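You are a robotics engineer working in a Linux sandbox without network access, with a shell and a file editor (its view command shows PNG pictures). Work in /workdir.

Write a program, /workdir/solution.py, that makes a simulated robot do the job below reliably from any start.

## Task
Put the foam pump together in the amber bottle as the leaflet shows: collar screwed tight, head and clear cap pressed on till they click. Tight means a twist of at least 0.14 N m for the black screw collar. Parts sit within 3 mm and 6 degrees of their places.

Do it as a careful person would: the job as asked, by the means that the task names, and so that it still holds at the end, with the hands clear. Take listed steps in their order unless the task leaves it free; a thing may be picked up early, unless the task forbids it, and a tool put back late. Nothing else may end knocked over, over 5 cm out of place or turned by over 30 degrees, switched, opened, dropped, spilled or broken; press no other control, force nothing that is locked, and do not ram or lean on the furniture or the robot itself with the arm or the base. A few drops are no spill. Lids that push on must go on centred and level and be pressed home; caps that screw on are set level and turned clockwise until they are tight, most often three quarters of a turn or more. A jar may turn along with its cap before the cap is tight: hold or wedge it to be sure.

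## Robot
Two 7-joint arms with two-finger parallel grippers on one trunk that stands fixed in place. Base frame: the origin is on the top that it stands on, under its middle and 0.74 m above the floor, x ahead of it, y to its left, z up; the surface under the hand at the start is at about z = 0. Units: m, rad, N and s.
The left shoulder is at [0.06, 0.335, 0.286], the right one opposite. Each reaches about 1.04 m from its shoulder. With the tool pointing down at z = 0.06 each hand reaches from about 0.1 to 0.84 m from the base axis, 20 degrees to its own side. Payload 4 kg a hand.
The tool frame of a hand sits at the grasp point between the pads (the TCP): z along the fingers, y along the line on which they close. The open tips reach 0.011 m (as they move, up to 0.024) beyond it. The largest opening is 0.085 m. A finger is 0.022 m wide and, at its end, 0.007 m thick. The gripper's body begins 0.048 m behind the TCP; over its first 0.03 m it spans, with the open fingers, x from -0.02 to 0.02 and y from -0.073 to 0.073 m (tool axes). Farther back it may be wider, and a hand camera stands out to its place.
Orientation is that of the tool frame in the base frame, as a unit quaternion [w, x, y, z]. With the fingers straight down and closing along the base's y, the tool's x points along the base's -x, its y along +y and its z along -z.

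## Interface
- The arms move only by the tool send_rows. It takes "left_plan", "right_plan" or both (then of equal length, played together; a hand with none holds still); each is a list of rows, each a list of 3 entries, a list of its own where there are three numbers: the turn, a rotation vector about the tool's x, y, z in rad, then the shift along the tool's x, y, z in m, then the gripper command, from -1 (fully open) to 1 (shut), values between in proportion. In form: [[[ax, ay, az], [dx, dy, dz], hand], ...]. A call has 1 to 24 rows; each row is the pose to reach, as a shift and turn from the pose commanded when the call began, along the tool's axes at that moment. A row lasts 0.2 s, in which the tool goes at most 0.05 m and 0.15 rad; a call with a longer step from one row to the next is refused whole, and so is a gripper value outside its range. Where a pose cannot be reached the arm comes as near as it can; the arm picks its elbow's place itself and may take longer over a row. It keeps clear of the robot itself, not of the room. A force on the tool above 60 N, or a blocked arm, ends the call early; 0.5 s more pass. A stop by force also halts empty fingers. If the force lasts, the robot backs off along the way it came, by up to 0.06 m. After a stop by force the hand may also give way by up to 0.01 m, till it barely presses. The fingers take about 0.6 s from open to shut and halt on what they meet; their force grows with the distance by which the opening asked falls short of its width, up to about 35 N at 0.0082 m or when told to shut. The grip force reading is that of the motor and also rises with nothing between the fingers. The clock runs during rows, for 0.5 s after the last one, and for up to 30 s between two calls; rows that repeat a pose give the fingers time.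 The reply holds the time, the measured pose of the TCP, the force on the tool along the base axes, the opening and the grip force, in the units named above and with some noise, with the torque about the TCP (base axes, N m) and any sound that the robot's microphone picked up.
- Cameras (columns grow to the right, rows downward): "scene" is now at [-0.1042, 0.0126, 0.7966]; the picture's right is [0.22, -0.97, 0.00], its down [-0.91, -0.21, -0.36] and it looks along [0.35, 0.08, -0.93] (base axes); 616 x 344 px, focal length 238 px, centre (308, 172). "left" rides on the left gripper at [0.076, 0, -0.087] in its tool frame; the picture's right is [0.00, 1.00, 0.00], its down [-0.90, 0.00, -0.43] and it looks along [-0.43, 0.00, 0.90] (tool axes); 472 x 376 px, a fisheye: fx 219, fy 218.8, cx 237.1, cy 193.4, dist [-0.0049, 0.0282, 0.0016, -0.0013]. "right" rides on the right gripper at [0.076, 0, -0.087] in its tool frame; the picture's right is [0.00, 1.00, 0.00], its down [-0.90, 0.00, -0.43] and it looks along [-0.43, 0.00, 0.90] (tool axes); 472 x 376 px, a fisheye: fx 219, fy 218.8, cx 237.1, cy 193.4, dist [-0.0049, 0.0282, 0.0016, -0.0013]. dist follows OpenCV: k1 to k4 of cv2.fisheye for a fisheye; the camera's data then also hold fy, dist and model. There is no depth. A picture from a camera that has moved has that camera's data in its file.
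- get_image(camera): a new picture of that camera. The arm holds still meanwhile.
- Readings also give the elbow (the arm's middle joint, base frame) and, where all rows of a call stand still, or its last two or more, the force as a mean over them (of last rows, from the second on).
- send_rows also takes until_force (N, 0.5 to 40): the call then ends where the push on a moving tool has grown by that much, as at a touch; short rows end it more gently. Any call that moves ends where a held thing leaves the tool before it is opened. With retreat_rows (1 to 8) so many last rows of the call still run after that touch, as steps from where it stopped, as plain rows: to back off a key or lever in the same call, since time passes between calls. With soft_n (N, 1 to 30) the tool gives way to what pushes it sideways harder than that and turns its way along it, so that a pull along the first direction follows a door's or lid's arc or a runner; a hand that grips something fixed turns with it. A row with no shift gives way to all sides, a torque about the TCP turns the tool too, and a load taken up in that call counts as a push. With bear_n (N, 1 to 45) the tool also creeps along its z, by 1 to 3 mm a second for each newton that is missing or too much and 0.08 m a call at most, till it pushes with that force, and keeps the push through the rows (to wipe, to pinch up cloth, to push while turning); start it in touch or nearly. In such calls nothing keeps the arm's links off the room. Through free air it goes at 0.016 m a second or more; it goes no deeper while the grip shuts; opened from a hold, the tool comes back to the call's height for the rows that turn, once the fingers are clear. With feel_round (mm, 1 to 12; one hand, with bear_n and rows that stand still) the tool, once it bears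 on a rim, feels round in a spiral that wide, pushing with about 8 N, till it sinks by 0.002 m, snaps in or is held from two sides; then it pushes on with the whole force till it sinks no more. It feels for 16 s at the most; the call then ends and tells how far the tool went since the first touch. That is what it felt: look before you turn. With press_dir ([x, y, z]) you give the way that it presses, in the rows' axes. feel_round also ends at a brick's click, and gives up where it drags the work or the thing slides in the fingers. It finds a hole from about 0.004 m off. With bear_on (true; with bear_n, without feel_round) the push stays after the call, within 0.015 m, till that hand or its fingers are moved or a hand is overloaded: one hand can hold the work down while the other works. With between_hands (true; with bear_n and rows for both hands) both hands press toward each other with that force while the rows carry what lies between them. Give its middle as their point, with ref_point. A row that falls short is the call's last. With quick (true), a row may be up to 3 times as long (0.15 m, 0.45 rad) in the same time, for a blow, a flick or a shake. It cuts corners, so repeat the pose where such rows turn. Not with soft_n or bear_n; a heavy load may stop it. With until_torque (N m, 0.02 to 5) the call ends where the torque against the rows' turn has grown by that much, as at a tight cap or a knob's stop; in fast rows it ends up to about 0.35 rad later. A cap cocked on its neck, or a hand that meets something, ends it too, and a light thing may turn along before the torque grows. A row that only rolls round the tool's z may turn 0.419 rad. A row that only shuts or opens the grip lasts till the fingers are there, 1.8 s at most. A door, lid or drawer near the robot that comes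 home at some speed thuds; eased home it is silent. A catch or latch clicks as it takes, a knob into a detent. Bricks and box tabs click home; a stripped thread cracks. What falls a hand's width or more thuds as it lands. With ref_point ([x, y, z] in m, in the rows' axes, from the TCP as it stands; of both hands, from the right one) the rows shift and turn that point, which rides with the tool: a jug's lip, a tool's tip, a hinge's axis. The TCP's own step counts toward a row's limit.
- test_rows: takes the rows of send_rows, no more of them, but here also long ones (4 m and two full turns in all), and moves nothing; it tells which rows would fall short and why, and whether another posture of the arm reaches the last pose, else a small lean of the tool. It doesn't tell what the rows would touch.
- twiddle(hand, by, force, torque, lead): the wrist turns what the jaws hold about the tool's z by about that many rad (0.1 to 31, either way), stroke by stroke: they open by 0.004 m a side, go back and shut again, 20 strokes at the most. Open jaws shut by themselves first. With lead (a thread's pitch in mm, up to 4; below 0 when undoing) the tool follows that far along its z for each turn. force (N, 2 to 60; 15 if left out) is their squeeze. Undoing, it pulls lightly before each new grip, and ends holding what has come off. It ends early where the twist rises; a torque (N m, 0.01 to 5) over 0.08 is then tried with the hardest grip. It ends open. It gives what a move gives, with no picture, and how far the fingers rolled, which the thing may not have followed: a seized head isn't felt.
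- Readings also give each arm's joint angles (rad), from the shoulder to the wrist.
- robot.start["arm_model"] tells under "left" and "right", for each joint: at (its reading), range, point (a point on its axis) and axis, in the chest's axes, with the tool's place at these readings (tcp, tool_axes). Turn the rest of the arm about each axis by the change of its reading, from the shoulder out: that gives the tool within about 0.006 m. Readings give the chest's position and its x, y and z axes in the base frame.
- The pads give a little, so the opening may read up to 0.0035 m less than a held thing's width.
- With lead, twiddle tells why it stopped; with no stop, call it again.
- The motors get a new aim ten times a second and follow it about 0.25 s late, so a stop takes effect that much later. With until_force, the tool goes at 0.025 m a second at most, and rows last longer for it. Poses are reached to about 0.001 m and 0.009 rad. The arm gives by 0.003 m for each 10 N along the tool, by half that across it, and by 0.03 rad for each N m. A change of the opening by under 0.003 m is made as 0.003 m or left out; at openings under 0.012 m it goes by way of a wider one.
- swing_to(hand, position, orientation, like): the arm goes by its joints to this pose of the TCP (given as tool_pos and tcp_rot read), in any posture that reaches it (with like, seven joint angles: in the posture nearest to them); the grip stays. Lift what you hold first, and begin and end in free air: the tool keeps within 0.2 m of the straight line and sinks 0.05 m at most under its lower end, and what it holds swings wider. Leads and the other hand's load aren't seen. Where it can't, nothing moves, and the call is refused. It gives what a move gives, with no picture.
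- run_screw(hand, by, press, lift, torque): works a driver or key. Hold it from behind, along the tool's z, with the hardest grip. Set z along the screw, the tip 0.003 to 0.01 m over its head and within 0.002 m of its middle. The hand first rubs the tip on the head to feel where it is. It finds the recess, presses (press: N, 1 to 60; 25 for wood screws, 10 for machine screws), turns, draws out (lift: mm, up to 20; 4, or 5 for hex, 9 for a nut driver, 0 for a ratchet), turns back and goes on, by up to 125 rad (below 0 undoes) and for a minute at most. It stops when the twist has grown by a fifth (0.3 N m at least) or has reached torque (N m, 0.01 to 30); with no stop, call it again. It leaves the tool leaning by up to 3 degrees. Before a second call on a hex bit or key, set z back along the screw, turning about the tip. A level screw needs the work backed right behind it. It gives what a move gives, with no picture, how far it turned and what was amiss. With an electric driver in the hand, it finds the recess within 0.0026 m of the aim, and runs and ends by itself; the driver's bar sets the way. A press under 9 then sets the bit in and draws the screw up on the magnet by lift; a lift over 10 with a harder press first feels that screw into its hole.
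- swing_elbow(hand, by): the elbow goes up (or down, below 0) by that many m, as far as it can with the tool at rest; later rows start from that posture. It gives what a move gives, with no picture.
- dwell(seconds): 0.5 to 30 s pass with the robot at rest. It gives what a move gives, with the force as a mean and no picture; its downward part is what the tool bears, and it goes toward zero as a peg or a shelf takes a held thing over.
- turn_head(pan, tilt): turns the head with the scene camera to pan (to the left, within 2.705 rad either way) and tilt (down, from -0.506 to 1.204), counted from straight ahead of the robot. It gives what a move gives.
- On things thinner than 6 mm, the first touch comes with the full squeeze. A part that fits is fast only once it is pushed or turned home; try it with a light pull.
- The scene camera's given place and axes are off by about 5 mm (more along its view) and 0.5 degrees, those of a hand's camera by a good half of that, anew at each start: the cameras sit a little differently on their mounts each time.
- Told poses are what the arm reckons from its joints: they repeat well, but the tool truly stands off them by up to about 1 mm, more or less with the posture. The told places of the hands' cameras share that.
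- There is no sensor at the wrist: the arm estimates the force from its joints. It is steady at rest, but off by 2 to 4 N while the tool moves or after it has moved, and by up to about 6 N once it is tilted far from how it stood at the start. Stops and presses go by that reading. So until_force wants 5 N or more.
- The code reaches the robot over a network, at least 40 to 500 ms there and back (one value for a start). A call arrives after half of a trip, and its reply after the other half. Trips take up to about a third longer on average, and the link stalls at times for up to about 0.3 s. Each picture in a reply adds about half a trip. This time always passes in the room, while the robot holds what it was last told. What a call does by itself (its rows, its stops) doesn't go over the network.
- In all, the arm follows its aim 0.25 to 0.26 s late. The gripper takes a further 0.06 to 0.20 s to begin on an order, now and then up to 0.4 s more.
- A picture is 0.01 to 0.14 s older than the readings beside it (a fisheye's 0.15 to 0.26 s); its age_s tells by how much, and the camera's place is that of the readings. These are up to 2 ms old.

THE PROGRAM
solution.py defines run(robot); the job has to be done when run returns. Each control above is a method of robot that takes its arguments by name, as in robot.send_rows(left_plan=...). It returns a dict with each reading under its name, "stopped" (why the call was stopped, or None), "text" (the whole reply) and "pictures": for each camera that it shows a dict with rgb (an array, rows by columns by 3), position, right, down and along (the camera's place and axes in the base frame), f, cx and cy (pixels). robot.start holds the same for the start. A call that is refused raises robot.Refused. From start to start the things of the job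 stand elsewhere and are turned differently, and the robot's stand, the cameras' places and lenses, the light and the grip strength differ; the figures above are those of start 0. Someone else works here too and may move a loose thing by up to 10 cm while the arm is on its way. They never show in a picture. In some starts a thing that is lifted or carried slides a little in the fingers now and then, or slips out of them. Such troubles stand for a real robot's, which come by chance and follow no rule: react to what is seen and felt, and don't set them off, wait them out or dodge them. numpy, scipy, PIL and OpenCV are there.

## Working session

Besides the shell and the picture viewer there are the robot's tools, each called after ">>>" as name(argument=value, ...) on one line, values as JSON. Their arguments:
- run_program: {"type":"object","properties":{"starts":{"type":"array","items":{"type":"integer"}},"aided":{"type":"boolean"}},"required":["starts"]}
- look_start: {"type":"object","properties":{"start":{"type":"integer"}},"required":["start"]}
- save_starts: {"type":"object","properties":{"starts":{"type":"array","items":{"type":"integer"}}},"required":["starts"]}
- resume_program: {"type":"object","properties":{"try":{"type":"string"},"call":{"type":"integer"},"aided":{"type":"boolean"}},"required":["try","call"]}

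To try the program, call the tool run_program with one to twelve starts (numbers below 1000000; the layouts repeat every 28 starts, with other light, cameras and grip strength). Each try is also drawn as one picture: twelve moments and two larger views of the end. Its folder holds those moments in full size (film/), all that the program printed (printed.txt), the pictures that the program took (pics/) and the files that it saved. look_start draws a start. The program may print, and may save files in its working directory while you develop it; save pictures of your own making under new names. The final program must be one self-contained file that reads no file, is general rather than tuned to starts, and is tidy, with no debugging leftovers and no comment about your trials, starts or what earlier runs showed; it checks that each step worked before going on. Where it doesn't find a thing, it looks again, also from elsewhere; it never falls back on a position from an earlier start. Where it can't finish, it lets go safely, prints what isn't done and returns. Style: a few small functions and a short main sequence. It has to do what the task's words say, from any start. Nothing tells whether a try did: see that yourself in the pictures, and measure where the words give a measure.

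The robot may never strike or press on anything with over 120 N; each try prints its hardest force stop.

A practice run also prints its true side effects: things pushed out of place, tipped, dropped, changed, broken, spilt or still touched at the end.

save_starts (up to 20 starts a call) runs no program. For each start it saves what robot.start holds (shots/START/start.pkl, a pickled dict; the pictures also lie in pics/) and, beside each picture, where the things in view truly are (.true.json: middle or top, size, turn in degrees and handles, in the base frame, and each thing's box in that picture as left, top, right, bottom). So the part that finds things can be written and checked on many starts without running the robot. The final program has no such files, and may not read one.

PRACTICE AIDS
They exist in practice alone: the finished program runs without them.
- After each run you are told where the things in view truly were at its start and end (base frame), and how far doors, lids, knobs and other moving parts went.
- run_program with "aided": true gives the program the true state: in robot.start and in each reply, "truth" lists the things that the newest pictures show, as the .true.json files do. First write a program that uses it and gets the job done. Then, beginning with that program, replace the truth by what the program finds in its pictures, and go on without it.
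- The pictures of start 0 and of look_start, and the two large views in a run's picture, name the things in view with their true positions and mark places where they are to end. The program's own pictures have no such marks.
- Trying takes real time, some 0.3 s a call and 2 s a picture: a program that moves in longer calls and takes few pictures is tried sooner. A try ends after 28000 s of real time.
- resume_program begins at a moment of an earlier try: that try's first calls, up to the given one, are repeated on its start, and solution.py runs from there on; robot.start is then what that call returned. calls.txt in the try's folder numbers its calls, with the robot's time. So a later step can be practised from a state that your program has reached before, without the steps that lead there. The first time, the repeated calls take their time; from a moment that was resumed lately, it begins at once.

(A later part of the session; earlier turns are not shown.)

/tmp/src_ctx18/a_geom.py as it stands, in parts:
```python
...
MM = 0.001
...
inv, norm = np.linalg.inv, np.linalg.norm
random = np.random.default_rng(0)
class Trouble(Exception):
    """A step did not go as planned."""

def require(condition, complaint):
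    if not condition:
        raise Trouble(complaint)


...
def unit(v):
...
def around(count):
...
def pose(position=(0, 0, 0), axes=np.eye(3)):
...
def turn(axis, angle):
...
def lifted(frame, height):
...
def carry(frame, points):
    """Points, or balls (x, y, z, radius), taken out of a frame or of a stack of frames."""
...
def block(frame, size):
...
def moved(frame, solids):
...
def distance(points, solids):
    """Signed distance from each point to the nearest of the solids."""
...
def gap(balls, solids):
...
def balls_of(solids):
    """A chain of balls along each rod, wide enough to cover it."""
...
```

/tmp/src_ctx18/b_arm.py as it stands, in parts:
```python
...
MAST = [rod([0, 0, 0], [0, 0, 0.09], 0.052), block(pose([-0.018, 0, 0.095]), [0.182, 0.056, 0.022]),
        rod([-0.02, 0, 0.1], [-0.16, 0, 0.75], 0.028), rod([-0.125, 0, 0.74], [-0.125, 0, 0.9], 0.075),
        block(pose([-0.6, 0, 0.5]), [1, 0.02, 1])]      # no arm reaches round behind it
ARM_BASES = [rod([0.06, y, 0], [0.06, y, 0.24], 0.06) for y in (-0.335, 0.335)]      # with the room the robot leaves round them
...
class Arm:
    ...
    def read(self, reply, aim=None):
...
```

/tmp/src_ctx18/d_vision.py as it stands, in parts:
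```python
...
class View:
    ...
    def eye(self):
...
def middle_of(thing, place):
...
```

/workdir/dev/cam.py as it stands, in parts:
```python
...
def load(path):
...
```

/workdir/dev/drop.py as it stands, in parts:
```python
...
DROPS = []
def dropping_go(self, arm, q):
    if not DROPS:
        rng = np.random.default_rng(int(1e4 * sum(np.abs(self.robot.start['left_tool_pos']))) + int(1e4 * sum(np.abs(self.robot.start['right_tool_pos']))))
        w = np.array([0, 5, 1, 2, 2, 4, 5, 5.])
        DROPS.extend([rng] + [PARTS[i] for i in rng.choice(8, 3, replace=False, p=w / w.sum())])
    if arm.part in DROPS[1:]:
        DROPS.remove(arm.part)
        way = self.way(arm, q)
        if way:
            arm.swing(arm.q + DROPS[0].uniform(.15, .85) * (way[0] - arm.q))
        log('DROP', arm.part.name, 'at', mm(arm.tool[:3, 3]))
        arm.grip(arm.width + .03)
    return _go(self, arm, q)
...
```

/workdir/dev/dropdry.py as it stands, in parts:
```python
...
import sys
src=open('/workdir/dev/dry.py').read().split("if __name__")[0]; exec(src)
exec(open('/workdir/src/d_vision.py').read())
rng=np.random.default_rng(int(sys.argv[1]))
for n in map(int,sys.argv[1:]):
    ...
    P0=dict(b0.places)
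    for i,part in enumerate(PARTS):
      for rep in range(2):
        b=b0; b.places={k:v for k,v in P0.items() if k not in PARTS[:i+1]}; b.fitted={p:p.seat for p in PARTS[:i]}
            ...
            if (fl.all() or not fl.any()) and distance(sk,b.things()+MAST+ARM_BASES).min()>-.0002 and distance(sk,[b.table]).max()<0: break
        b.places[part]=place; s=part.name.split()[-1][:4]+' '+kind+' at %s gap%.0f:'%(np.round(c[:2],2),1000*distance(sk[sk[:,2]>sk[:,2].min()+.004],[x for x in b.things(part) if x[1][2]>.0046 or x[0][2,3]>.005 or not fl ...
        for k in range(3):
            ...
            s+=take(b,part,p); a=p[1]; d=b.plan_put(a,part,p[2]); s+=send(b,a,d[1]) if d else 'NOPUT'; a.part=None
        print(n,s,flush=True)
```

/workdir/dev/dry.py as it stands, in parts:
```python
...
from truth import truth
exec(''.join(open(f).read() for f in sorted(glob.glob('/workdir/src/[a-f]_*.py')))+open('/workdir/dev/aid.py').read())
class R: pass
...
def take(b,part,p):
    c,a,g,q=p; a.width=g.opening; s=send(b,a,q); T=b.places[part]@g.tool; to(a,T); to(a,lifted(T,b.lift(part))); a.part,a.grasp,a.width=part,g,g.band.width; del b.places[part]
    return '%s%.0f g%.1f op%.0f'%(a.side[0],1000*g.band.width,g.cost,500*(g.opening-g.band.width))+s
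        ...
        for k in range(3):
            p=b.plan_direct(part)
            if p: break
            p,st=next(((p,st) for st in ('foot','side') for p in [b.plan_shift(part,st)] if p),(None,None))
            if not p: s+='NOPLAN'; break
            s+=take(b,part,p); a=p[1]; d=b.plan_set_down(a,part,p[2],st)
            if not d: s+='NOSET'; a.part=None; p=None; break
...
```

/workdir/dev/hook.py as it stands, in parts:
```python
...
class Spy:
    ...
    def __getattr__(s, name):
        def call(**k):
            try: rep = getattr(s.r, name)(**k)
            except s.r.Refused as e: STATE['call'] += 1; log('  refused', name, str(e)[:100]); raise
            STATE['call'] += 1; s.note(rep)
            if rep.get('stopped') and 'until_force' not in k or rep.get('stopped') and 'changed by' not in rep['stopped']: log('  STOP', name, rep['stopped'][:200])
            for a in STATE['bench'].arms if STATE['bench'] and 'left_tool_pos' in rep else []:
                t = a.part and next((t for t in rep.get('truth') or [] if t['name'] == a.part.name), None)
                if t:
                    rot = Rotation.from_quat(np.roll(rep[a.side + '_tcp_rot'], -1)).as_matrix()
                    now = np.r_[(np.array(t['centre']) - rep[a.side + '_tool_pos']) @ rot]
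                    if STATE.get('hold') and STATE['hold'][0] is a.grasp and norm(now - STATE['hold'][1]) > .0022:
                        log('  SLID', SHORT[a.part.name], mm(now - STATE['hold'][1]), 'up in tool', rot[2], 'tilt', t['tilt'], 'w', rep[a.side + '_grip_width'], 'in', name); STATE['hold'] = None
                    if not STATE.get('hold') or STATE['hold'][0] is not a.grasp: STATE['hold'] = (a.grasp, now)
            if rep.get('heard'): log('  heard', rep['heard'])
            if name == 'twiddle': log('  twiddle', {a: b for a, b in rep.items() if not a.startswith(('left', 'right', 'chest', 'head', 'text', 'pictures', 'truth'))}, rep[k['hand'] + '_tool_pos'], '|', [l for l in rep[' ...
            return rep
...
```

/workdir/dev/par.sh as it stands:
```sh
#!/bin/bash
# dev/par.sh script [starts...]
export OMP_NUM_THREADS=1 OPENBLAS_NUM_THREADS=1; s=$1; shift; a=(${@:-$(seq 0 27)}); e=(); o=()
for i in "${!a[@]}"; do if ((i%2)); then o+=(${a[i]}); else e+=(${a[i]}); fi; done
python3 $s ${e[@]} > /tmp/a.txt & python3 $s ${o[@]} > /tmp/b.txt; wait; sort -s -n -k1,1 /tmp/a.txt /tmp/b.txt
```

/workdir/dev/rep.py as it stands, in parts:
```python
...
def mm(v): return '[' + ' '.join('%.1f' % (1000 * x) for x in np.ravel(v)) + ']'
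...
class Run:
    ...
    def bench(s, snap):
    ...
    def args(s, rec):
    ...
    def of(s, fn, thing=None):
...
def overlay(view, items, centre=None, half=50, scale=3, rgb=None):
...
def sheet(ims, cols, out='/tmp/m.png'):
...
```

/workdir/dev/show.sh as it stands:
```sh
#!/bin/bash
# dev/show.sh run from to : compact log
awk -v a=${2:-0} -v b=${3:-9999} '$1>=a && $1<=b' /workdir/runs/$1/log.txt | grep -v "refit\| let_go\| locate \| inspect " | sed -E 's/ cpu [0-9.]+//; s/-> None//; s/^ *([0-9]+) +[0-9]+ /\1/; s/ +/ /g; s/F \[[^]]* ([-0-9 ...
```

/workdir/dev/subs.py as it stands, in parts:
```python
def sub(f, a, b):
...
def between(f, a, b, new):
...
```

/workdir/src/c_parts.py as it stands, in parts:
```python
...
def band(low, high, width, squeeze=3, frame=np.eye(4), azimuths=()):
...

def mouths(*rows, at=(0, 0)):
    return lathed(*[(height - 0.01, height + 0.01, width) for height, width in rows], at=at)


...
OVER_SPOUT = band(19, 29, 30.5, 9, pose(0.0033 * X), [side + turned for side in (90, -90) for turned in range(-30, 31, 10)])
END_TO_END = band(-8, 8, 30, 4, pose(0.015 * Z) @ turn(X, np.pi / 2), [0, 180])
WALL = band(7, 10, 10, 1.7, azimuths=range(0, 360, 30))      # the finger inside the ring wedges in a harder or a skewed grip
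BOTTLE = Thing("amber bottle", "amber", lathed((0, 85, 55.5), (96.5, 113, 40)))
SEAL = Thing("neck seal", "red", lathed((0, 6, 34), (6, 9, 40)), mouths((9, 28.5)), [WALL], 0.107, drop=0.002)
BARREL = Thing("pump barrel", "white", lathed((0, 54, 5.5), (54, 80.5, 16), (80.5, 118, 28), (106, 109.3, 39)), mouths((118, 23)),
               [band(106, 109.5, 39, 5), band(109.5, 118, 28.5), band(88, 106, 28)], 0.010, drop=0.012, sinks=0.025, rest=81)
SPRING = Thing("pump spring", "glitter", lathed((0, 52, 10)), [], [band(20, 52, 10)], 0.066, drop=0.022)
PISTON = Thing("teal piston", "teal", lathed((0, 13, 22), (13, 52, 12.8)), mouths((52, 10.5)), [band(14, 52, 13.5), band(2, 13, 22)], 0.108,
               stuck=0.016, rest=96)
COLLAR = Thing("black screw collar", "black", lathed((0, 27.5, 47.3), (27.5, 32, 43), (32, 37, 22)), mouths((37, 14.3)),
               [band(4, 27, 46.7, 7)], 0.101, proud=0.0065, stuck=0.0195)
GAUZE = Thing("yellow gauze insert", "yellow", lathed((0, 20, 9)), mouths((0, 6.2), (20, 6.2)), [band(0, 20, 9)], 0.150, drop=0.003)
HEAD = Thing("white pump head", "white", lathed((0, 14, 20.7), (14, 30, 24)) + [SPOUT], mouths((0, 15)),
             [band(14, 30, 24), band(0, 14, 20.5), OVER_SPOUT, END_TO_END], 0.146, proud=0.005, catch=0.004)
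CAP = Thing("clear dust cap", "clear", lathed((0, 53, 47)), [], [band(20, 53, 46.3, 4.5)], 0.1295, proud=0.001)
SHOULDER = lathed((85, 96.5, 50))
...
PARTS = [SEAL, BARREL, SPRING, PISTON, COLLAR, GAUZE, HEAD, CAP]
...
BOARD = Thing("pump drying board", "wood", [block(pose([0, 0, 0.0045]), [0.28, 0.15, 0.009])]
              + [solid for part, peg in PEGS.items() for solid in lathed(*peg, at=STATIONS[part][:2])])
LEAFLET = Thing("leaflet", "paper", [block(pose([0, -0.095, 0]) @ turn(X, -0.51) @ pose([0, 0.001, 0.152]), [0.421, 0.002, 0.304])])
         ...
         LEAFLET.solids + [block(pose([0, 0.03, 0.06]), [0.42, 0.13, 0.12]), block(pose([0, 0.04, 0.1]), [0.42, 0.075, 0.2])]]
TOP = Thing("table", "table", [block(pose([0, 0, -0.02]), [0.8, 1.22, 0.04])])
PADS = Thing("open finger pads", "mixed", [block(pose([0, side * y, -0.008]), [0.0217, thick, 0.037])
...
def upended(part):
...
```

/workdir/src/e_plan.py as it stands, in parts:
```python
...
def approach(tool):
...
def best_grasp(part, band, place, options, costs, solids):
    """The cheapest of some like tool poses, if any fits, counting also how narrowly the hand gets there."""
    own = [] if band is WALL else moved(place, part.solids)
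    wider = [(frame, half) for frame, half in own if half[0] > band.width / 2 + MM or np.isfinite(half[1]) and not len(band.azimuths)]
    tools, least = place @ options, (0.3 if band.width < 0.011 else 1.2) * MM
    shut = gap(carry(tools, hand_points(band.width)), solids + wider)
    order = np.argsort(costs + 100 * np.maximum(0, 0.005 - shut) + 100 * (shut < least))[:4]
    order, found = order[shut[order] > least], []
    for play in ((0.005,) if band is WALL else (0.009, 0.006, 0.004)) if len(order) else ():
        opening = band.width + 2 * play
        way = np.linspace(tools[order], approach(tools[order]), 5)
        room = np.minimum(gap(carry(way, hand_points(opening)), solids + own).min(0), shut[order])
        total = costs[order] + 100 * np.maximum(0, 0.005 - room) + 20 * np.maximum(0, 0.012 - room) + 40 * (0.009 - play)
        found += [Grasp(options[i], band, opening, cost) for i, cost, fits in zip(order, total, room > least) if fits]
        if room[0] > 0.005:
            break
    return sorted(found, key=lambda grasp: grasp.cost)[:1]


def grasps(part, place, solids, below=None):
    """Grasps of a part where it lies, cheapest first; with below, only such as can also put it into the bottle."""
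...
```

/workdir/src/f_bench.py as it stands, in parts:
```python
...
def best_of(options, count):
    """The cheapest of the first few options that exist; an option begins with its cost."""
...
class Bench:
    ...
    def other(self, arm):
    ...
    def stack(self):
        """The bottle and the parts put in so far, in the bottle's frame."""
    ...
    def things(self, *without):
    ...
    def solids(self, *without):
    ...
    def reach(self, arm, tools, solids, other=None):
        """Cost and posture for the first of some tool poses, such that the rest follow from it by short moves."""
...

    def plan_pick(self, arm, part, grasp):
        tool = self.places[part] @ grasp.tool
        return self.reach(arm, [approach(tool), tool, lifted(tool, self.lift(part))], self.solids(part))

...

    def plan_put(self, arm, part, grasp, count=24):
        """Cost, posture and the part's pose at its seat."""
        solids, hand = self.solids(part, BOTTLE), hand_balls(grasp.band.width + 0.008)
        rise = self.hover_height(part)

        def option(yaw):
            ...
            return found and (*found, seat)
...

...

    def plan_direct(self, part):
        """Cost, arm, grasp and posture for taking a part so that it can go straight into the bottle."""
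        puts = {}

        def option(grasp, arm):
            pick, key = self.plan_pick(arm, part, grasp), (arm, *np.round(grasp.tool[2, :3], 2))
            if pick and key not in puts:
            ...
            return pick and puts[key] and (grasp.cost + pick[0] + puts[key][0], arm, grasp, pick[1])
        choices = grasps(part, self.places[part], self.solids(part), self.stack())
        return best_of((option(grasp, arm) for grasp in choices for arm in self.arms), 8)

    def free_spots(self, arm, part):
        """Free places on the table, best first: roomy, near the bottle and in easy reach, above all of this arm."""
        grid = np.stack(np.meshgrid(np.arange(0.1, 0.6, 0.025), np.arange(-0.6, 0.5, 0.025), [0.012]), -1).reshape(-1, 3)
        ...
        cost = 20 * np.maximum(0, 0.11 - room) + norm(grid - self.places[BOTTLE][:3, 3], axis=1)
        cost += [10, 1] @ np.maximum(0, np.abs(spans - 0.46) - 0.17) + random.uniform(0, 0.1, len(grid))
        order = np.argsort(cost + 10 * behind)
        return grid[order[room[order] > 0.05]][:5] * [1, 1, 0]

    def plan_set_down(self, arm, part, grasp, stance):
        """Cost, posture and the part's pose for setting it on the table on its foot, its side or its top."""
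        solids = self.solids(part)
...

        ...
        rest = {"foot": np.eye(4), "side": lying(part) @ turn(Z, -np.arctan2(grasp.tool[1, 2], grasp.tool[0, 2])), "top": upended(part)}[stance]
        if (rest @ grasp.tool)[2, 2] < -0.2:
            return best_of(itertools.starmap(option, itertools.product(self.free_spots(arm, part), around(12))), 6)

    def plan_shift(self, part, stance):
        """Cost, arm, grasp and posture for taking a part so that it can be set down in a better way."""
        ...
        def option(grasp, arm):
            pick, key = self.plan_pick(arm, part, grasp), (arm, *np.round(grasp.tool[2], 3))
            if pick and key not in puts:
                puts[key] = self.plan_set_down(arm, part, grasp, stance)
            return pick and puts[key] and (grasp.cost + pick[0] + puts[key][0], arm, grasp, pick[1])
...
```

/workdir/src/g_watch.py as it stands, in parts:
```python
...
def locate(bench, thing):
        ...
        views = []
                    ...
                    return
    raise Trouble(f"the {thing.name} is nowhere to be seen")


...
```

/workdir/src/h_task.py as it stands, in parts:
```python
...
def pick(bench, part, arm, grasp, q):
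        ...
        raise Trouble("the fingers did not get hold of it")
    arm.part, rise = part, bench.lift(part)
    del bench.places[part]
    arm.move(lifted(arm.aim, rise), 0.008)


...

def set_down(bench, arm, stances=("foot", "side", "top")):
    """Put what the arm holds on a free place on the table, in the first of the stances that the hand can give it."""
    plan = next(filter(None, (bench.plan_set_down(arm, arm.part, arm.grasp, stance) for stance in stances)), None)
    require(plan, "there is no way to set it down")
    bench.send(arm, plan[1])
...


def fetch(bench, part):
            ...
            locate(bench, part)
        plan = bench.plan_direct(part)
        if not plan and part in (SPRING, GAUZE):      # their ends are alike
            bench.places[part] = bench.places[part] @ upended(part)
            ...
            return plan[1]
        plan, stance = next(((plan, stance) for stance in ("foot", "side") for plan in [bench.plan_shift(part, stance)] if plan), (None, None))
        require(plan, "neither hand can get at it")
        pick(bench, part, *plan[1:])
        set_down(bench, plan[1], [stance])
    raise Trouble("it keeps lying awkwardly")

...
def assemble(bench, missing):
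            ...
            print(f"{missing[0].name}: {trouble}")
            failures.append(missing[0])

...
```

```bash
cd /workdir; cat > /tmp/g1.py <<'E'
exec(open('/workdir/dev/rep.py').read())
for name in ('078_start99','078_start122'):
    r=Run(name)
    recs=r.of('add',GAUZE)
    for rec in recs[2:3]:
        b,part=r.args(rec)
        print(name, rec['call'], 'bottle', mm(b.places[BOTTLE][:3,3]), 'gauze', mm(b.places[GAUZE][:3,3]), b.places[GAUZE][:3,2], {k.name:v for k,v in b.fitted.items()})
        for flip in (0,1):
            place=b.places[GAUZE]@(upended(GAUZE) if flip else np.eye(4))
            b2=b; keep=b.places[GAUZE]; b.places[GAUZE]=place
            gs=list(grasps(GAUZE,place,b.solids(GAUZE),b.stack()))
            print(' flip',flip,len(gs))
            for g in gs:
                T=place@g.tool
                print('   cost %.1f tilt %.0f vert %.0f h %.0f'%(g.cost,np.degrees(np.arctan2(-g.tool[2,0],-g.tool[2,2])),np.degrees(np.arccos(-T[2,2])),1000*g.tool[2,3]), [(bool(b.plan_pick(a,GAUZE,g)), bool(b.plan_put(a,GAUZE,g,3))) for a in b.arms])
            b.places[GAUZE]=keep
E
python3 /tmp/g1.py
```

```text
078_start99 480 bottle [162.5 -220.4 0.0] gauze [135.0 -100.0 4.5] [-1.  0.  0.] {'neck seal': 0.107, 'pump barrel': np.float64(0.01), 'pump spring': 0.066, 'teal piston': 0.108, 'black screw collar': 0.101}
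 flip 0 4
   cost 2.5 tilt -90 vert 0 h 22 [(True, False), (False, True)]
   cost 2.5 tilt 90 vert 0 h 22 [(True, False), (False, True)]
   cost 3.2 tilt -120 vert 30 h 13 [(True, False), (True, False)]
   cost 4.0 tilt 120 vert 30 h 13 [(True, False), (True, False)]
 flip 1 4
   cost 2.5 tilt 90 vert 0 h 22 [(True, False), (False, True)]
   cost 2.5 tilt -90 vert 0 h 22 [(True, False), (False, True)]
   cost 3.2 tilt -120 vert 30 h 13 [(False, False), (False, False)]
   cost 4.0 tilt 120 vert 30 h 13 [(False, False), (False, False)]
078_start122 383 bottle [118.1 -204.8 0.0] gauze [90.0 -100.0 4.5] [1. 0. 0.] {'neck seal': 0.107, 'pump barrel': np.float64(0.01), 'pump spring': 0.066, 'teal piston': 0.108, 'black screw collar': 0.101}
 flip 0 4
   cost 2.5 tilt -90 vert 0 h 22 [(True, False), (False, True)]
   cost 2.5 tilt 90 vert 0 h 22 [(True, False), (False, True)]
   cost 3.2 tilt -120 vert 30 h 13 [(False, False), (False, False)]
   cost 4.0 tilt 120 vert 30 h 13 [(False, False), (False, False)]
 flip 1 4
   cost 2.5 tilt -90 vert 0 h 22 [(True, False), (False, True)]
   cost 2.5 tilt 90 vert 0 h 22 [(True, False), (False, True)]
   cost 3.2 tilt -120 vert 30 h 13 [(True, False), (True, False)]
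   cost 4.0 tilt 120 vert 30 h 13 [(True, False), (True, False)]
```

```bash
cd /workdir; cat > /tmp/g2.py <<'E'
exec(open('/workdir/dev/rep.py').read())
ims=[]
for name,part in (('078_start100',GAUZE),('078_start90',PISTON)):
    r=Run(name)
    recs=r.of('add',part)
    rec=recs[3]
    b,part=r.args(rec)
    P=b.places[part]
    print(name, rec['call'], 'bottle', mm(b.places[BOTTLE][:3,3]), 'part', mm(middle_of(part,P)), P[:3,2], rec['truth'][part.name])
    print(' in board', mm((inv(b.places[BOARD])@P)[:3,3]), (inv(b.places[BOARD])@P)[:3,2], ' in leaflet', mm((inv(b.places[LEAFLET])@P)[:3,3]), (inv(b.places[LEAFLET])@P)[:3,2])
    for below in (b.stack(),None):
        gs=list(grasps(part,P,b.solids(part),below))
        print(' n',len(gs))
        for g in gs[:12]:
            T=P@g.tool
            print('   cost %.1f w %.0f tilt %.0f vert %.0f h %.0f op %.0f'%(g.cost,1000*g.band.width,np.degrees(np.arctan2(-g.tool[2,0],-g.tool[2,2])),np.degrees(np.arccos(-T[2,2])),1000*g.tool[2,3],500*(g.opening-g.band.width)), [(bool(b.plan_pick(a,part,g)), bool(b.plan_put(a,part,g,3))) for a in b.arms])
    sp=[x for x in r.of('spot',part)][-1]
    a=r.args(sp)
    for v in a[2][:2]:
        ims.append(overlay(v,[(part,P)],middle_of(part,P),100,2))
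sheet(ims,2)
E
python3 /tmp/g2.py
```

```text
078_start100 341 bottle [152.5 120.3 0.0] part [167.2 -142.6 13.5] [-0.657  0.754  0.001] {'name': 'yellow gauze insert', 'centre': [0.168, -0.143, 0.014], 'size': [0.009, 0.009, 0.02], 'yaw': -139.0, 'tilt': 90, 'foot_top_z': [0.008, 0.02]}
 in board [60.8 22.3 13.5] [-0.753 -0.658  0.001]  in leaflet [425.3 -292.6 13.5] [-0.787 -0.618  0.001]
 n 0
 n 0
078_start90 253 bottle [179.2 177.5 0.0] part [331.7 174.3 10.4] [ 0.249 -0.965 -0.083] {'name': 'teal piston', 'centre': [0.333, 0.168, 0.01], 'size': [0.022, 0.022, 0.052], 'yaw': 31.0, 'tilt': 96, 'foot_top_z': [-0.007, 0.027]}
 in board [-268.3 206.2 12.0] [ 0.984  0.156 -0.083]  in leaflet [-25.4 -107.9 12.0] [ 0.997  0.006 -0.083]
 n 0
 n 0
```

View /tmp/m.png

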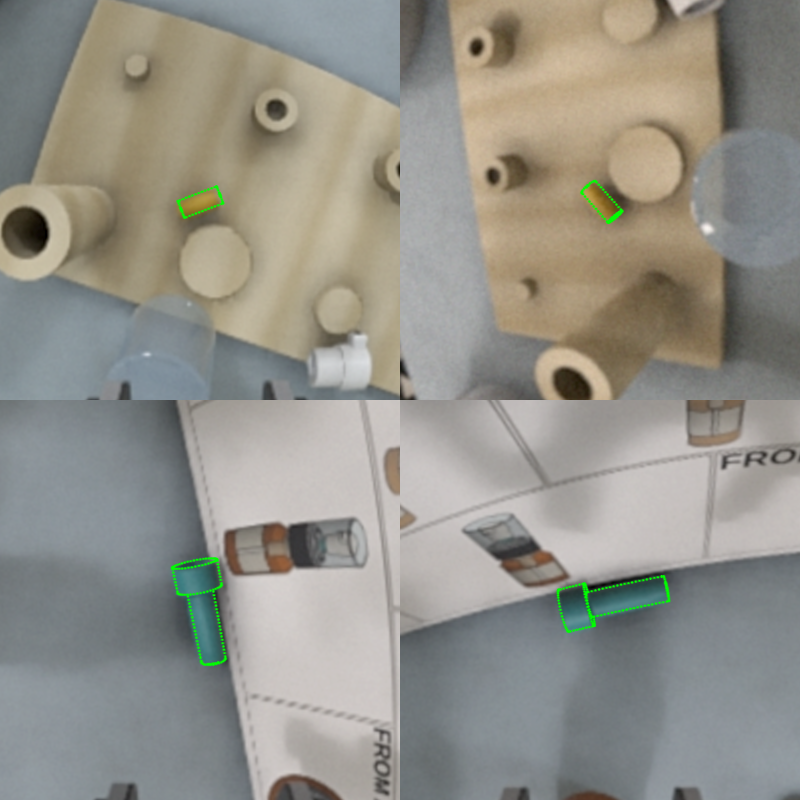

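```bash
cd /workdir; grep -n "no longer" runs/078_start116/log.txt | head -3; dev/show.sh 078_start116 0 400 170 | grep -v "spot .* False" | awk '/add barrel/{f=1} f' | head -60
```

```text
50:  90   310    TROUBLE the amber bottle is no longer where it was
152: 232   722    TROUBLE the black screw collar is no longer where it was
69add barrel 
78 spot barrel -> True q0.32/856 [0.1 0.3 -0.3] tilt 81/81
78 pick barrel right w28.5 g2.3 tilt -90 vert 9 h124 op 9
79 grip right [46.5] -> [46.4] gf 0.1 Fz 1.4
81 confirm barrel -> q0.41/503 [-0.5 0.1 -0.3] tilt 81/81
83 move right touch 6.0 True at [482.0 -480.1 36.9] short [-0.4 0.1 -0.3] Fz 0.9 w [46.4]
84 grip right [25.5] -> [27.7] gf 18.1 Fz 1.
85 put right 
89 watchers right -> parked
90 check_hold right -> q0.18/498 [-0.0 0.8 0.2] tilt 0/0
90 TROUBLE the amber bottle is no longer where it was
90 confirm bottle -> q-0.07/148 [1.1 1.6 -0.5] tilt 0/0
91recover 
97 spot bottle -> True q0.41/1389 [-0.4 0.2 -0.5] tilt 0/0
101 confirm bottle -> q0.41/1510 [-0.4 0.1 -0.5] tilt 0/0
101 spot_fitted seal -> q0.58/688 [-0.3 -0.2 -0.9] tilt 1/0 true [0.176, -0.236, 0.112]
101add barrel 
101 put right 
104 watchers right -> 
106 check_hold right -> q0.22/816 [0.3 -0.1 -0.5] tilt 0/0
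106 confirm bottle -> q0.20/653 [-0.5 2.5 -0.5] tilt 0/0
108 SLID barrel [0.8 2.1 1.4] up in tool [1. 0.001 0. ] tilt 3 w 0.0277 in send_rows
108 move right touch 6.0 False at [190.1 -237.7 158.6] short [-0.4 0.2 26.6] Fz -0.6 w [27.7]
110 TRUTH moved barrel [0.174, -0.232, 0.094] -> [0.176, -0.236, 0.069] tilt 0
110 grip right [46.5] -> [46.4] gf 0.0 Fz -0.6
116 confirm bottle -> q0.23/1845 [-0.5 0.2 -0.5] tilt 0/0
116 spot_fitted barrel -> q0.34/758 [0.2 -1.3 -0.2] tilt 1/0 true [0.176, -0.236, 0.069]
116add spring 
121 spot spring -> True q0.31/176 [-0.4 0.5 -0.0] tilt 0/0
121 pick spring right w10.0 g1.7 tilt -30 vert 30 h 56 op 9
122 grip right [28.0] -> [28.4] gf 0.2 Fz 0.3
124 confirm spring -> [-0.4 0.5 -0.0] tilt 0/0
126 move right touch 6.0 True at [253.9 -395.1 77.6] short [0.1 0.2 0.0] Fz 1.4 w [28.4]
127 grip right [7.0] -> [9.4] gf 20.2 Fz 1.6
128 put right 
130 watchers right -> parked
131 check_hold right -> q0.21/58 [-0.7 -0.2 -0.1] tilt 0/1
131 confirm bottle -> q0.52/176 [0.6 0.9 -0.5] tilt 0/0
133 move right touch 6.0 True at [185.0 -234.2 154.0] short [-0.1 0.0 0.3] Fz 2. w [9.4]
135 TRUTH moved spring [0.177, -0.235, 0.111] -> [0.176, -0.236, 0.092] tilt 1
135 grip right [28.0] -> [28.4] gf 0.0 Fz 1.7
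143 confirm bottle -> q0.44/1601 [0.4 0.3 -0.5] tilt 0/0
143 spot_fitted spring -> q0.27/101 [-5.5 5.8 12.1] tilt 22/0 true [0.176, -0.236, 0.092]
143add piston 
152 spot piston -> True q0.43/471 [0.3 0.7 0.0] tilt 0/0
152 pick piston right w13.5 g0.1 tilt -15 vert 15 h 40 op 9
153 grip right [31.5] -> [31.7] gf 0.1 Fz -1.6
155 confirm piston -> q0.36/201 [0.6 1.0 0.0] tilt 0/0
157 move right touch 6.0 True at [342.7 -471.9 62.8] short [0.1 -0.1 -0.2] Fz 1.3 w [31.3]
158 grip right [10.5] -> [14.0] gf 19.4 Fz 1.4
159 put right 
161 watchers right -> parked
162 check_hold right -> q0.16/238 [-0.0 0.2 0.0] tilt 0/0
162 confirm bottle -> q0.31/630 [0.1 -0.1 -0.5] tilt 0/0
164 move right touch 6.0 True at [179.3 -236.1 161.3] short [0.3 0.6 1.6] Fz 4.9 w [14.0]
166 grip right [31.5] -> [32.0] gf 0.1 Fz -0.2
172 confirm bottle -> q0.23/1704 [-0.2 0.9 -0.5] tilt 0/0
172 spot_fitted piston -> q0.41/273 [1.6 0.7 -0.3] tilt 3/0 true [0.176, -0.236, 0.134]
172add collar 
178 spot collar -> True q0.33/1196 [-0.1 0.1 -0.5] tilt 0/0
```

```bash
cd /workdir; cp -r src /tmp/src_ctx19; cat > /tmp/e.py <<'E'
exec(open('/workdir/dev/subs.py').read())
c='src/c_parts.py'
sub(c,'''def mouths(''','''def end_to_end(length, width):
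    """The band for taking a lying part by both its ends where there is no room beside it."""
    return band(-width / 2, width / 2, length, 4, pose(MM * length / 2 * Z) @ turn(X, np.pi / 2), [0, 180])


def mouths(''')
sub(c,'''END_TO_END = band(-8, 8, 30, 4, pose(0.015 * Z) @ turn(X, np.pi / 2), [0, 180])\n''','')
sub(c,'OVER_SPOUT, END_TO_END]','OVER_SPOUT, end_to_end(30, 16)]')
sub(c,'band(88, 106, 28)]','band(88, 106, 28), band(56, 78, 16)]')
sub(c,'[band(20, 52, 10)]','[band(20, 52, 10), end_to_end(52, 10)]')
sub(c,'''mouths((52, 10.5)), [band(14, 52, 13.5), band(2, 13, 22)], 0.108,
               stuck=0.016, rest=96)''','''mouths((52, 10.5)),
               [band(14, 52, 13.5), band(2, 13, 22), end_to_end(52, 12.8)], 0.108, stuck=0.016, rest=96)''')
sub(c,'''mouths((0, 6.2), (20, 6.2)), [band(0, 20, 9)], 0.150''','''mouths((0, 6.2), (20, 6.2)),
              [band(0, 20, 9), end_to_end(20, 9)], 0.150''')
sub(c,'[band(20, 53, 46.3, 4.5)]','[band(20, 53, 46.3, 4.5), end_to_end(53, 20)]')
between(c,'EASEL = ','TOP = Thing','''PROP = [block(pose([0, 0.03, 0.06]), [0.42, 0.13, 0.12]), block(pose([0, 0.04, 0.1]), [0.42, 0.075, 0.2])]
EASEL = LEAFLET.solids + [(frame, half + 0.015) for frame, half in      # with room to spare, except at the foot, where parts roll to
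                          PROP + [(frame @ pose(0.025 * Z), half - 0.025 * Z) for frame, half in LEAFLET.solids]]
''')
sub('src/e_plan.py',"(0.3 if band.width < 0.011 else 1.2) * MM","(0.3 if part in (SEAL, SPRING, GAUZE) else 1.2) * MM")
f='src/f_bench.py'
between(f,'    def plan_pick','    def plan_put','''    def plan_pick(self, arm, part, place, grasp):
        tool = place @ grasp.tool
        return self.reach(arm, [approach(tool), tool, lifted(tool, self.lift(part, place))], self.solids(part))

    def lift(self, part, place):
        """How far a part has to rise to come free of what it stands on or in."""
        balls, heights = carry(place, balls_of(part.solids)), np.arange(0.04, 0.14, 0.01)
        free = gap(carry(pose(np.outer(heights, Z)), balls), self.solids(part)) > 0.005
        return heights[np.argmax(free)]

''')
sub(f,'''    def plan_direct(self, part):
        """Cost, arm, grasp and posture for taking a part so that it can go straight into the bottle."""
        puts = {}

        def option(grasp, arm):
            pick, key = self.plan_pick(arm, part, grasp), (arm, *np.round(grasp.tool[2, :3], 2))''','''    def plan_direct(self, part, place, count=8):
        """Cost, arm, grasp and posture for taking a part from this place so that it can go straight into the bottle."""
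        puts = {}

        def option(grasp, arm):
            pick, key = self.plan_pick(arm, part, place, grasp), (arm, *np.round(grasp.tool[2, :3], 2))''')
sub(f,'''        choices = grasps(part, self.places[part], self.solids(part), self.stack())
        return best_of((option(grasp, arm) for grasp in choices for arm in self.arms), 8)''','''        choices = grasps(part, place, self.solids(part), self.stack())
        return best_of((option(grasp, arm) for grasp in choices for arm in self.arms), count)''')
sub(f,'''        """Free places on the table, best first: roomy, near the bottle and in easy reach, above all of this arm."""''','''        """Some free places on the table, best first: roomy, near the bottle and in easy reach, above all of this arm."""''')
sub(f,'''        cost += [10, 1] @ np.maximum(0, np.abs(spans - 0.46) - 0.17) + random.uniform(0, 0.1, len(grid))
        order = np.argsort(cost + 10 * behind)
        return grid[order[room[order] > 0.05]][:5] * [1, 1, 0]
''','''        cost += [10, 1] @ np.maximum(0, np.abs(spans - 0.46) - 0.17) + random.uniform(0, 0.1, len(grid)) + 10 * behind
        for _ in range(8):
            spot = grid[np.argmin(cost + 100 * (room < 0.05))]
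            room[norm(grid - spot, axis=1) < 0.06] = 0
            yield spot * [1, 1, 0]
''')
sub(f,'''    def plan_set_down(self, arm, part, grasp, stance):
        """Cost, posture and the part's pose for setting it on the table on its foot, its side or its top."""''','''    def set_downs(self, arm, part, grasp, stance):
        """Cost, posture and the part's pose for setting it on its foot, its side or its top, at one free place after the other."""''')
sub(f,'''        if (rest @ grasp.tool)[2, 2] < -0.2:
            return best_of(itertools.starmap(option, itertools.product(self.free_spots(arm, part), around(12))), 6)
''','''        spots = self.free_spots(arm, part) if (rest @ grasp.tool)[2, 2] < -0.2 else []
        return filter(None, (best_of((option(spot, yaw) for yaw in around(12)), 6) for spot in spots))

    def plan_set_down(self, arm, stances):
        """The first way to set the held part down from which it can go straight into the bottle, or else the first of all."""
        plans, spare = itertools.tee(plan for stance in stances for plan in self.set_downs(arm, arm.part, arm.grasp, stance))
        return next(itertools.chain((plan for plan in plans if self.plan_direct(arm.part, plan[2], 1)), spare), None)
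''')
sub(f,'''            pick, key = self.plan_pick(arm, part, grasp), (arm, *np.round(grasp.tool[2], 3))
            if pick and key not in puts:
                puts[key] = self.plan_set_down(arm, part, grasp, stance)''','''            pick, key = self.plan_pick(arm, part, self.places[part], grasp), (arm, *np.round(grasp.tool[2], 3))
            if pick and key not in puts:
                puts[key] = next(self.set_downs(arm, part, grasp, stance), None)''')
h='src/h_task.py'
sub(h,'''    arm.part, rise = part, bench.lift(part)
    del bench.places[part]
''','''    arm.part, rise = part, bench.lift(part, bench.places.pop(part))
''')
between(h,'def set_down','    require(plan, "there is no way','''def stances_of(part):
    """The ways to set a part down, best first: the slender ones would topple."""
    return ["side", "foot"] if part in (BARREL, SPRING) else ["foot", "side"]


def set_down(bench, arm):
    """Put what the arm holds on a free place on the table."""
    plan = bench.plan_set_down(arm, stances_of(arm.part) + ["top"])
''')
sub(h,'''        plan = bench.plan_direct(part)
        if not plan and''','''        plan = bench.plan_direct(part, bench.places[part])
        if not plan and''')
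sub(h,'''            plan = bench.plan_direct(part)
        if plan:''','''            plan = bench.plan_direct(part, bench.places[part])
        if plan:''')
sub(h,'''        plan, stance = next(((plan, stance) for stance in ("foot", "side") for plan in [bench.plan_shift(part, stance)] if plan), (None, None))
''','''        plan = next(filter(None, (bench.plan_shift(part, stance) for stance in stances_of(part))), None)
''')
sub(h,'set_down(bench, plan[1], [stance])','set_down(bench, plan[1])')
# dev scripts
d='dev/dry.py'
sub(d,"b.lift(part)","b.lift(part,b.places[part])")
sub(d,"glob.glob('/workdir/src/[a-f]_*.py')","glob.glob('/workdir/src/[a-h]_*.py')")
for d in ('dev/dry.py','dev/dropdry.py'):
    sub(d,"p=b.plan_direct(part)\n","p=b.plan_direct(part,b.places[part])\n            if not p and part in (SPRING,GAUZE): b.places[part]=b.places[part]@upended(part); p=b.plan_direct(part,b.places[part])\n")
    sub(d,"for st in ('foot','side')","for st in stances_of(part)")
    sub(d,"d=b.plan_set_down(a,part,p[2],st)","d=b.plan_set_down(a,stances_of(part)+['top'])")
d='dev/dropdry.py'
sub(d,"exec(open('/workdir/src/d_vision.py').read())\n","")
sub(d,"        b.places[part]=place; s=","""        if rep and kind=='lie':
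            way=unit(np.cross(place[:3,2],Z))*rng.choice([-1,1]); obst=[x for x in b.things(part) if x[1][2]>.0046 or x[0][2,3]>.005 or not fl.any()]+MAST+ARM_BASES
            obst=[x for x in obst if not any(np.allclose(x[0],y[0]) for y in moved(b.places[LEAFLET],EASEL[1:]))]
            for sign in (1,-1):
                sks=sk[None]+sign*np.arange(0,.2,.001)[:,None,None]*way; hit=distance(sks,obst).min(1)<0
                if hit.any() and hit.argmax()>0 and ((distance(sks[hit.argmax()]*[1,1,0]+.005*Z,ground)<0).any()==fl.any()): place=pose(sign*.001*(hit.argmax()-1)*way)@place; sk=carry(place,part.skin); c=place[:3,3]; kind='rolled'; break
        t1=time.time(); b.places[part]=place; s=""")
sub(d,"print(n,s,flush=True)","print(n,s,'%.0fs'%(time.time()-t1),flush=True)")
sub(d,"for i,part in enumerate(PARTS):\n      for rep in range(2):","for i,part in list(enumerate(PARTS))[1:]:\n      for rep in range(3):")
E
python3 /tmp/e.py; cat > /tmp/g3.py <<'E'
exec(open('/workdir/dev/rep.py').read())
for name,part,k in (('078_start100',GAUZE,3),('078_start90',PISTON,3),('078_start99',GAUZE,2),('078_start122',GAUZE,2)):
    r=Run(name); rec=r.of('add',part)[k]; b,part=r.args(rec); P=b.places[part]
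    t0=time.time(); print(name,'direct',bool(b.plan_direct(part,P)), end=' ')
    p=next(filter(None,(b.plan_shift(part,s) for s in stances_of(part))),None)
    if not p: print('NOPLAN'); continue
    c,a,g,q=p; T=P@g.tool
    print(a.side,'w %.0f vert %.0f op %.0f cost %.1f'%(1000*g.band.width,np.degrees(np.arccos(-T[2,2])),500*(g.opening-g.band.width),g.cost),end=' ')
    a.part,a.grasp=part,g; del b.places[part]
    d=b.plan_set_down(a,stances_of(part)+['top']); a.part=None
    e=b.plan_direct(part,d[2])
    print('set at',mm(d[2][:3,3]),d[2][:3,2],'then',e and e[1].side,'%.0fs'%(time.time()-t0))
E
python3 /tmp/g3.py
```

```text
078_start100 direct False right w 20 vert 30 op 9 cost 2.7 set at [341.3 -55.0 4.5] [0.866 0.5   0.   ] then right 4s
078_start90 direct False right w 52 vert 32 op 9 cost 2.5 set at [324.1 -150.0 12.3] [ 0.995  0.    -0.105] then right 3s
078_start99 direct False left w 9 vert 0 op 9 cost 2.1 set at [258.7 -155.0 4.5] [-0.866  0.5    0.   ] then right 5s
078_start122 direct False left w 9 vert 0 op 9 cost 2.1 set at [290.0 -225.0 4.5] [1. 0. 0.] then right 5s
```

```bash
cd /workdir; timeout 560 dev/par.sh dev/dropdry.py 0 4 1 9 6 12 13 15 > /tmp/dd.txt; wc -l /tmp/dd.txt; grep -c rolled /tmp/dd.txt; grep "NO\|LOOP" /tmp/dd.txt
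```

```text
168 /tmp/dd.txt
76
0 coll rolled at [0.28 0.09] gap1:NOPLAN 1s
0 inse rolled at [ 0.04 -0.05] gap0:NOPLAN 2s
4 spri lie at [ 0.15 -0.3 ] gap10:NOPLAN 4s
4 inse rolled at [ 0.16 -0.27] gap0:NOPLAN 2s
6 spri rolled at [0.33 0.19] gap1:NOPLAN 4s
6 coll rolled at [0.33 0.19] gap0:NOPLAN 1s
9 spri rolled at [ 0.13 -0.27] gap1:NOPLAN 5s
9 pist rolled at [ 0.08 -0.27] gap1:NOPLAN 1s
9 pist rolled at [ 0.14 -0.27] gap0:NOPLAN 1s
9 inse rolled at [ 0.17 -0.26] gap1:NOPLAN 2s
9 inse rolled at [ 0.12 -0.31] gap0:NOPLAN 2s
9 head down at [ 0.34 -0.42] gap7:NOPLAN 14s
12 spri rolled at [ 0.02 -0.28] gap0:NOPLAN 4s
12 pist rolled at [ 0.19 -0.24] gap1:NOPLAN 1s
12 coll rolled at [ 0.17 -0.26] gap1:NOPLAN 1s
12 inse rolled at [ 0.26 -0.37] gap0:NOPLAN 2s
13 spri rolled at [0.19 0.1 ] gap0:NOPLAN 4s
13 pist rolled at [0.3  0.07] gap0:NOPLAN 1s
13 pist rolled at [0.31 0.15] gap0:NOPLAN 1s
13 head down at [0.04 0.09] gap31:NOPLAN 14s
13 cap rolled at [0.3  0.11] gap1:NOPLAN 1s
15 coll lie at [ 0.13 -0.27] gap0:NOPLAN 1s
15 inse rolled at [ 0.11 -0.38] gap0:NOPLAN 1s
15 cap lie at [ 0.16 -0.27] gap1:NOPLAN 1s
```

```bash
cd /workdir; cat > /tmp/e.py <<'E'
exec(open('/workdir/dev/subs.py').read())
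sub('src/a_geom.py','''def require(''','''class Lost(Trouble):
    """A thing was sought all over the table in vain."""


def require(''')
sub('src/g_watch.py','raise Trouble(f"the {thing.name} is nowhere to be seen")','raise Lost(f"the {thing.name} is nowhere to be seen")')
sub('src/h_task.py','failures.append(missing[0])','failures += missing[:1] * (5 if isinstance(trouble, Lost) else 1)')
import pickle, numpy as np
keys=[]
for n in (90,99,100,122):
    s=pickle.load(open(f'/workdir/runs/078_start{n}/records.pkl','rb'))['start']
    keys.append(int(1e4 * sum(np.abs(s['left_tool_pos']))) + int(1e4 * sum(np.abs(s['right_tool_pos']))))
print(keys)
t=open('/workdir/dev/drop.py').read()
t=t.replace("        DROPS.extend([rng] + [PARTS[i] for i in rng.choice(8, 3, replace=False, p=w / w.sum())])",
"        key = int(1e4 * sum(np.abs(self.robot.start['left_tool_pos']))) + int(1e4 * sum(np.abs(self.robot.start['right_tool_pos'])))\n        DROPS.extend([rng] + [PARTS[i] for i in rng.choice(8, 3, replace=False, p=w / w.sum()) if key in %s])"%keys)
open('/workdir/dev/drop4.py','w').write(t)
E
python3 /tmp/e.py; timeout 500 dev/par.sh dev/dry.py 0 3 4 5 9 11 17 22 26 27 | cut -c1-330; dev/build.sh dev/aid.py dev/hook.py dev/drop4.py; python3 -c "
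import ast;ast.parse(open('/workdir/solution.py').read())"
```

```text
[18457, 21135, 18696, 21980]
0 26s  | seal:r10 g4.4 op5 | barr:l28 g2.8 op9 | spri:r10 g1.0 op9 | pist:r14 g0.1 op9 | coll:r47 g0.1 op9 hold l bk4 sh30 base 217 c2.4 lk149 | inse:l9 g0.5 op9 | head:l20 g2.7 op9 side l20 g1.1 op9 | cap:r46 g0.2 op9
3 24s  | seal:r10 g4.4 op5 | barr:r28 g2.3 op9 | spri:r10 g1.0 op9 | pist:r14 g0.1 op9 | coll:r47 g0.1 op9 hold r bk4 sh0 base 231 c3.0 lk303 | inse:l9 g0.5 op9 | head:l20 g2.5 op9 side r24 g0.7 op9 | cap:l46 g0.2 op9
4 35s  | seal:l10 g4.4 op5 | barr:r28 g2.3 op9 | spri:r10 g1.7 op9 | pist:r14 g0.1 op9 | coll:l47 g0.2 op9 hold r bk4 sh90 base 236 c3.2 lk158 | inse:r9 g0.5 op9 | head:r24 g1.5 op9 side r24 g0.9 op9 | cap:l46 g0.2 op9
5 20s  | seal:l10 g4.4 op5 | barr:l28 g2.4 op9 | spri:l10 g1.7 op9 | pist:l22 g1.6 op4 side r14 g1.4 op9 | coll:l47 g0.1 op9 hold r bk4 sh60 base 218 c2.8 lk142 | inse:r9 g0.5 op9 | head:r30 g2.2 op9 | cap:l46 g0.2 op9
9 14s  | seal:l10 g4.4 op5 | barr:r28 g2.3 op9 | spri:l10 g1.7 op9 | pist:l14 g0.1 op9 | coll:l47 g0.1 op9 hold r bk7 sh90 base 231 c4.2 lk153 | inse:r9 g0.5 op9 | head:r20 g1.1 op9 | cap:l46 g0.2 op9
11 14s  | seal:l10 g4.4 op5 | barr:r28 g2.3 op9 | spri:l10 g1.7 op9 | pist:l14 g0.3 op9 | coll:l47 g0.2 op9 hold r bk4 sh60 base 222 c2.7 lk145 | inse:r9 g0.5 op9 | head:r20 g2.5 op4 | cap:r46 g0.2 op9
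17 17s  | seal:r10 g4.4 op5 | barr:l39 g4.5 op9 | spri:r10 g1.0 op9 | pist:r14 g1.4 op9 | coll:r47 g0.1 op9 hold l bk4 sh30 base 217 c2.4 lk149 | inse:l9 g0.5 op9 | head:l30 g3.7 op9 | cap:r46 g0.2 op9
22 16s  | seal:r10 g4.4 op5 | barr:l28 g2.3 op9 | spri:r10 g1.0 op9 | pist:r14 g0.1 op9 | coll:r47 g0.3 op9 hold l bk4 sh0 base 233 c2.3 lk163 | inse:l9 g0.5 op9 | head:l30 g1.3 op9 | cap:l46 g0.1 op9
26 16s  | seal:r10 g4.4 op5 | barr:l28 g2.8 op9 | spri:r10 g1.0 op9 | pist:r14 g0.1 op9 | coll:r47 g0.1 op9 hold l bk4 sh0 base 237 c2.7 lk166 | inse:l9 g0.5 op9 | head:r30 g2.0 op9 | cap:l46 g0.1 op9
27 17s  | seal:r10 g4.4 op5 | barr:r28 g1.4 op9 | spri:r10 g1.0 op9 | pist:r14 g1.5 op9 | coll:r47 g0.1 op9 hold l bk4 sh0 base 220 c2.4 lk152 | inse:l9 g0.5 op9 | head:l30 g2.3 op9 | cap:l46 g0.1 op9
```

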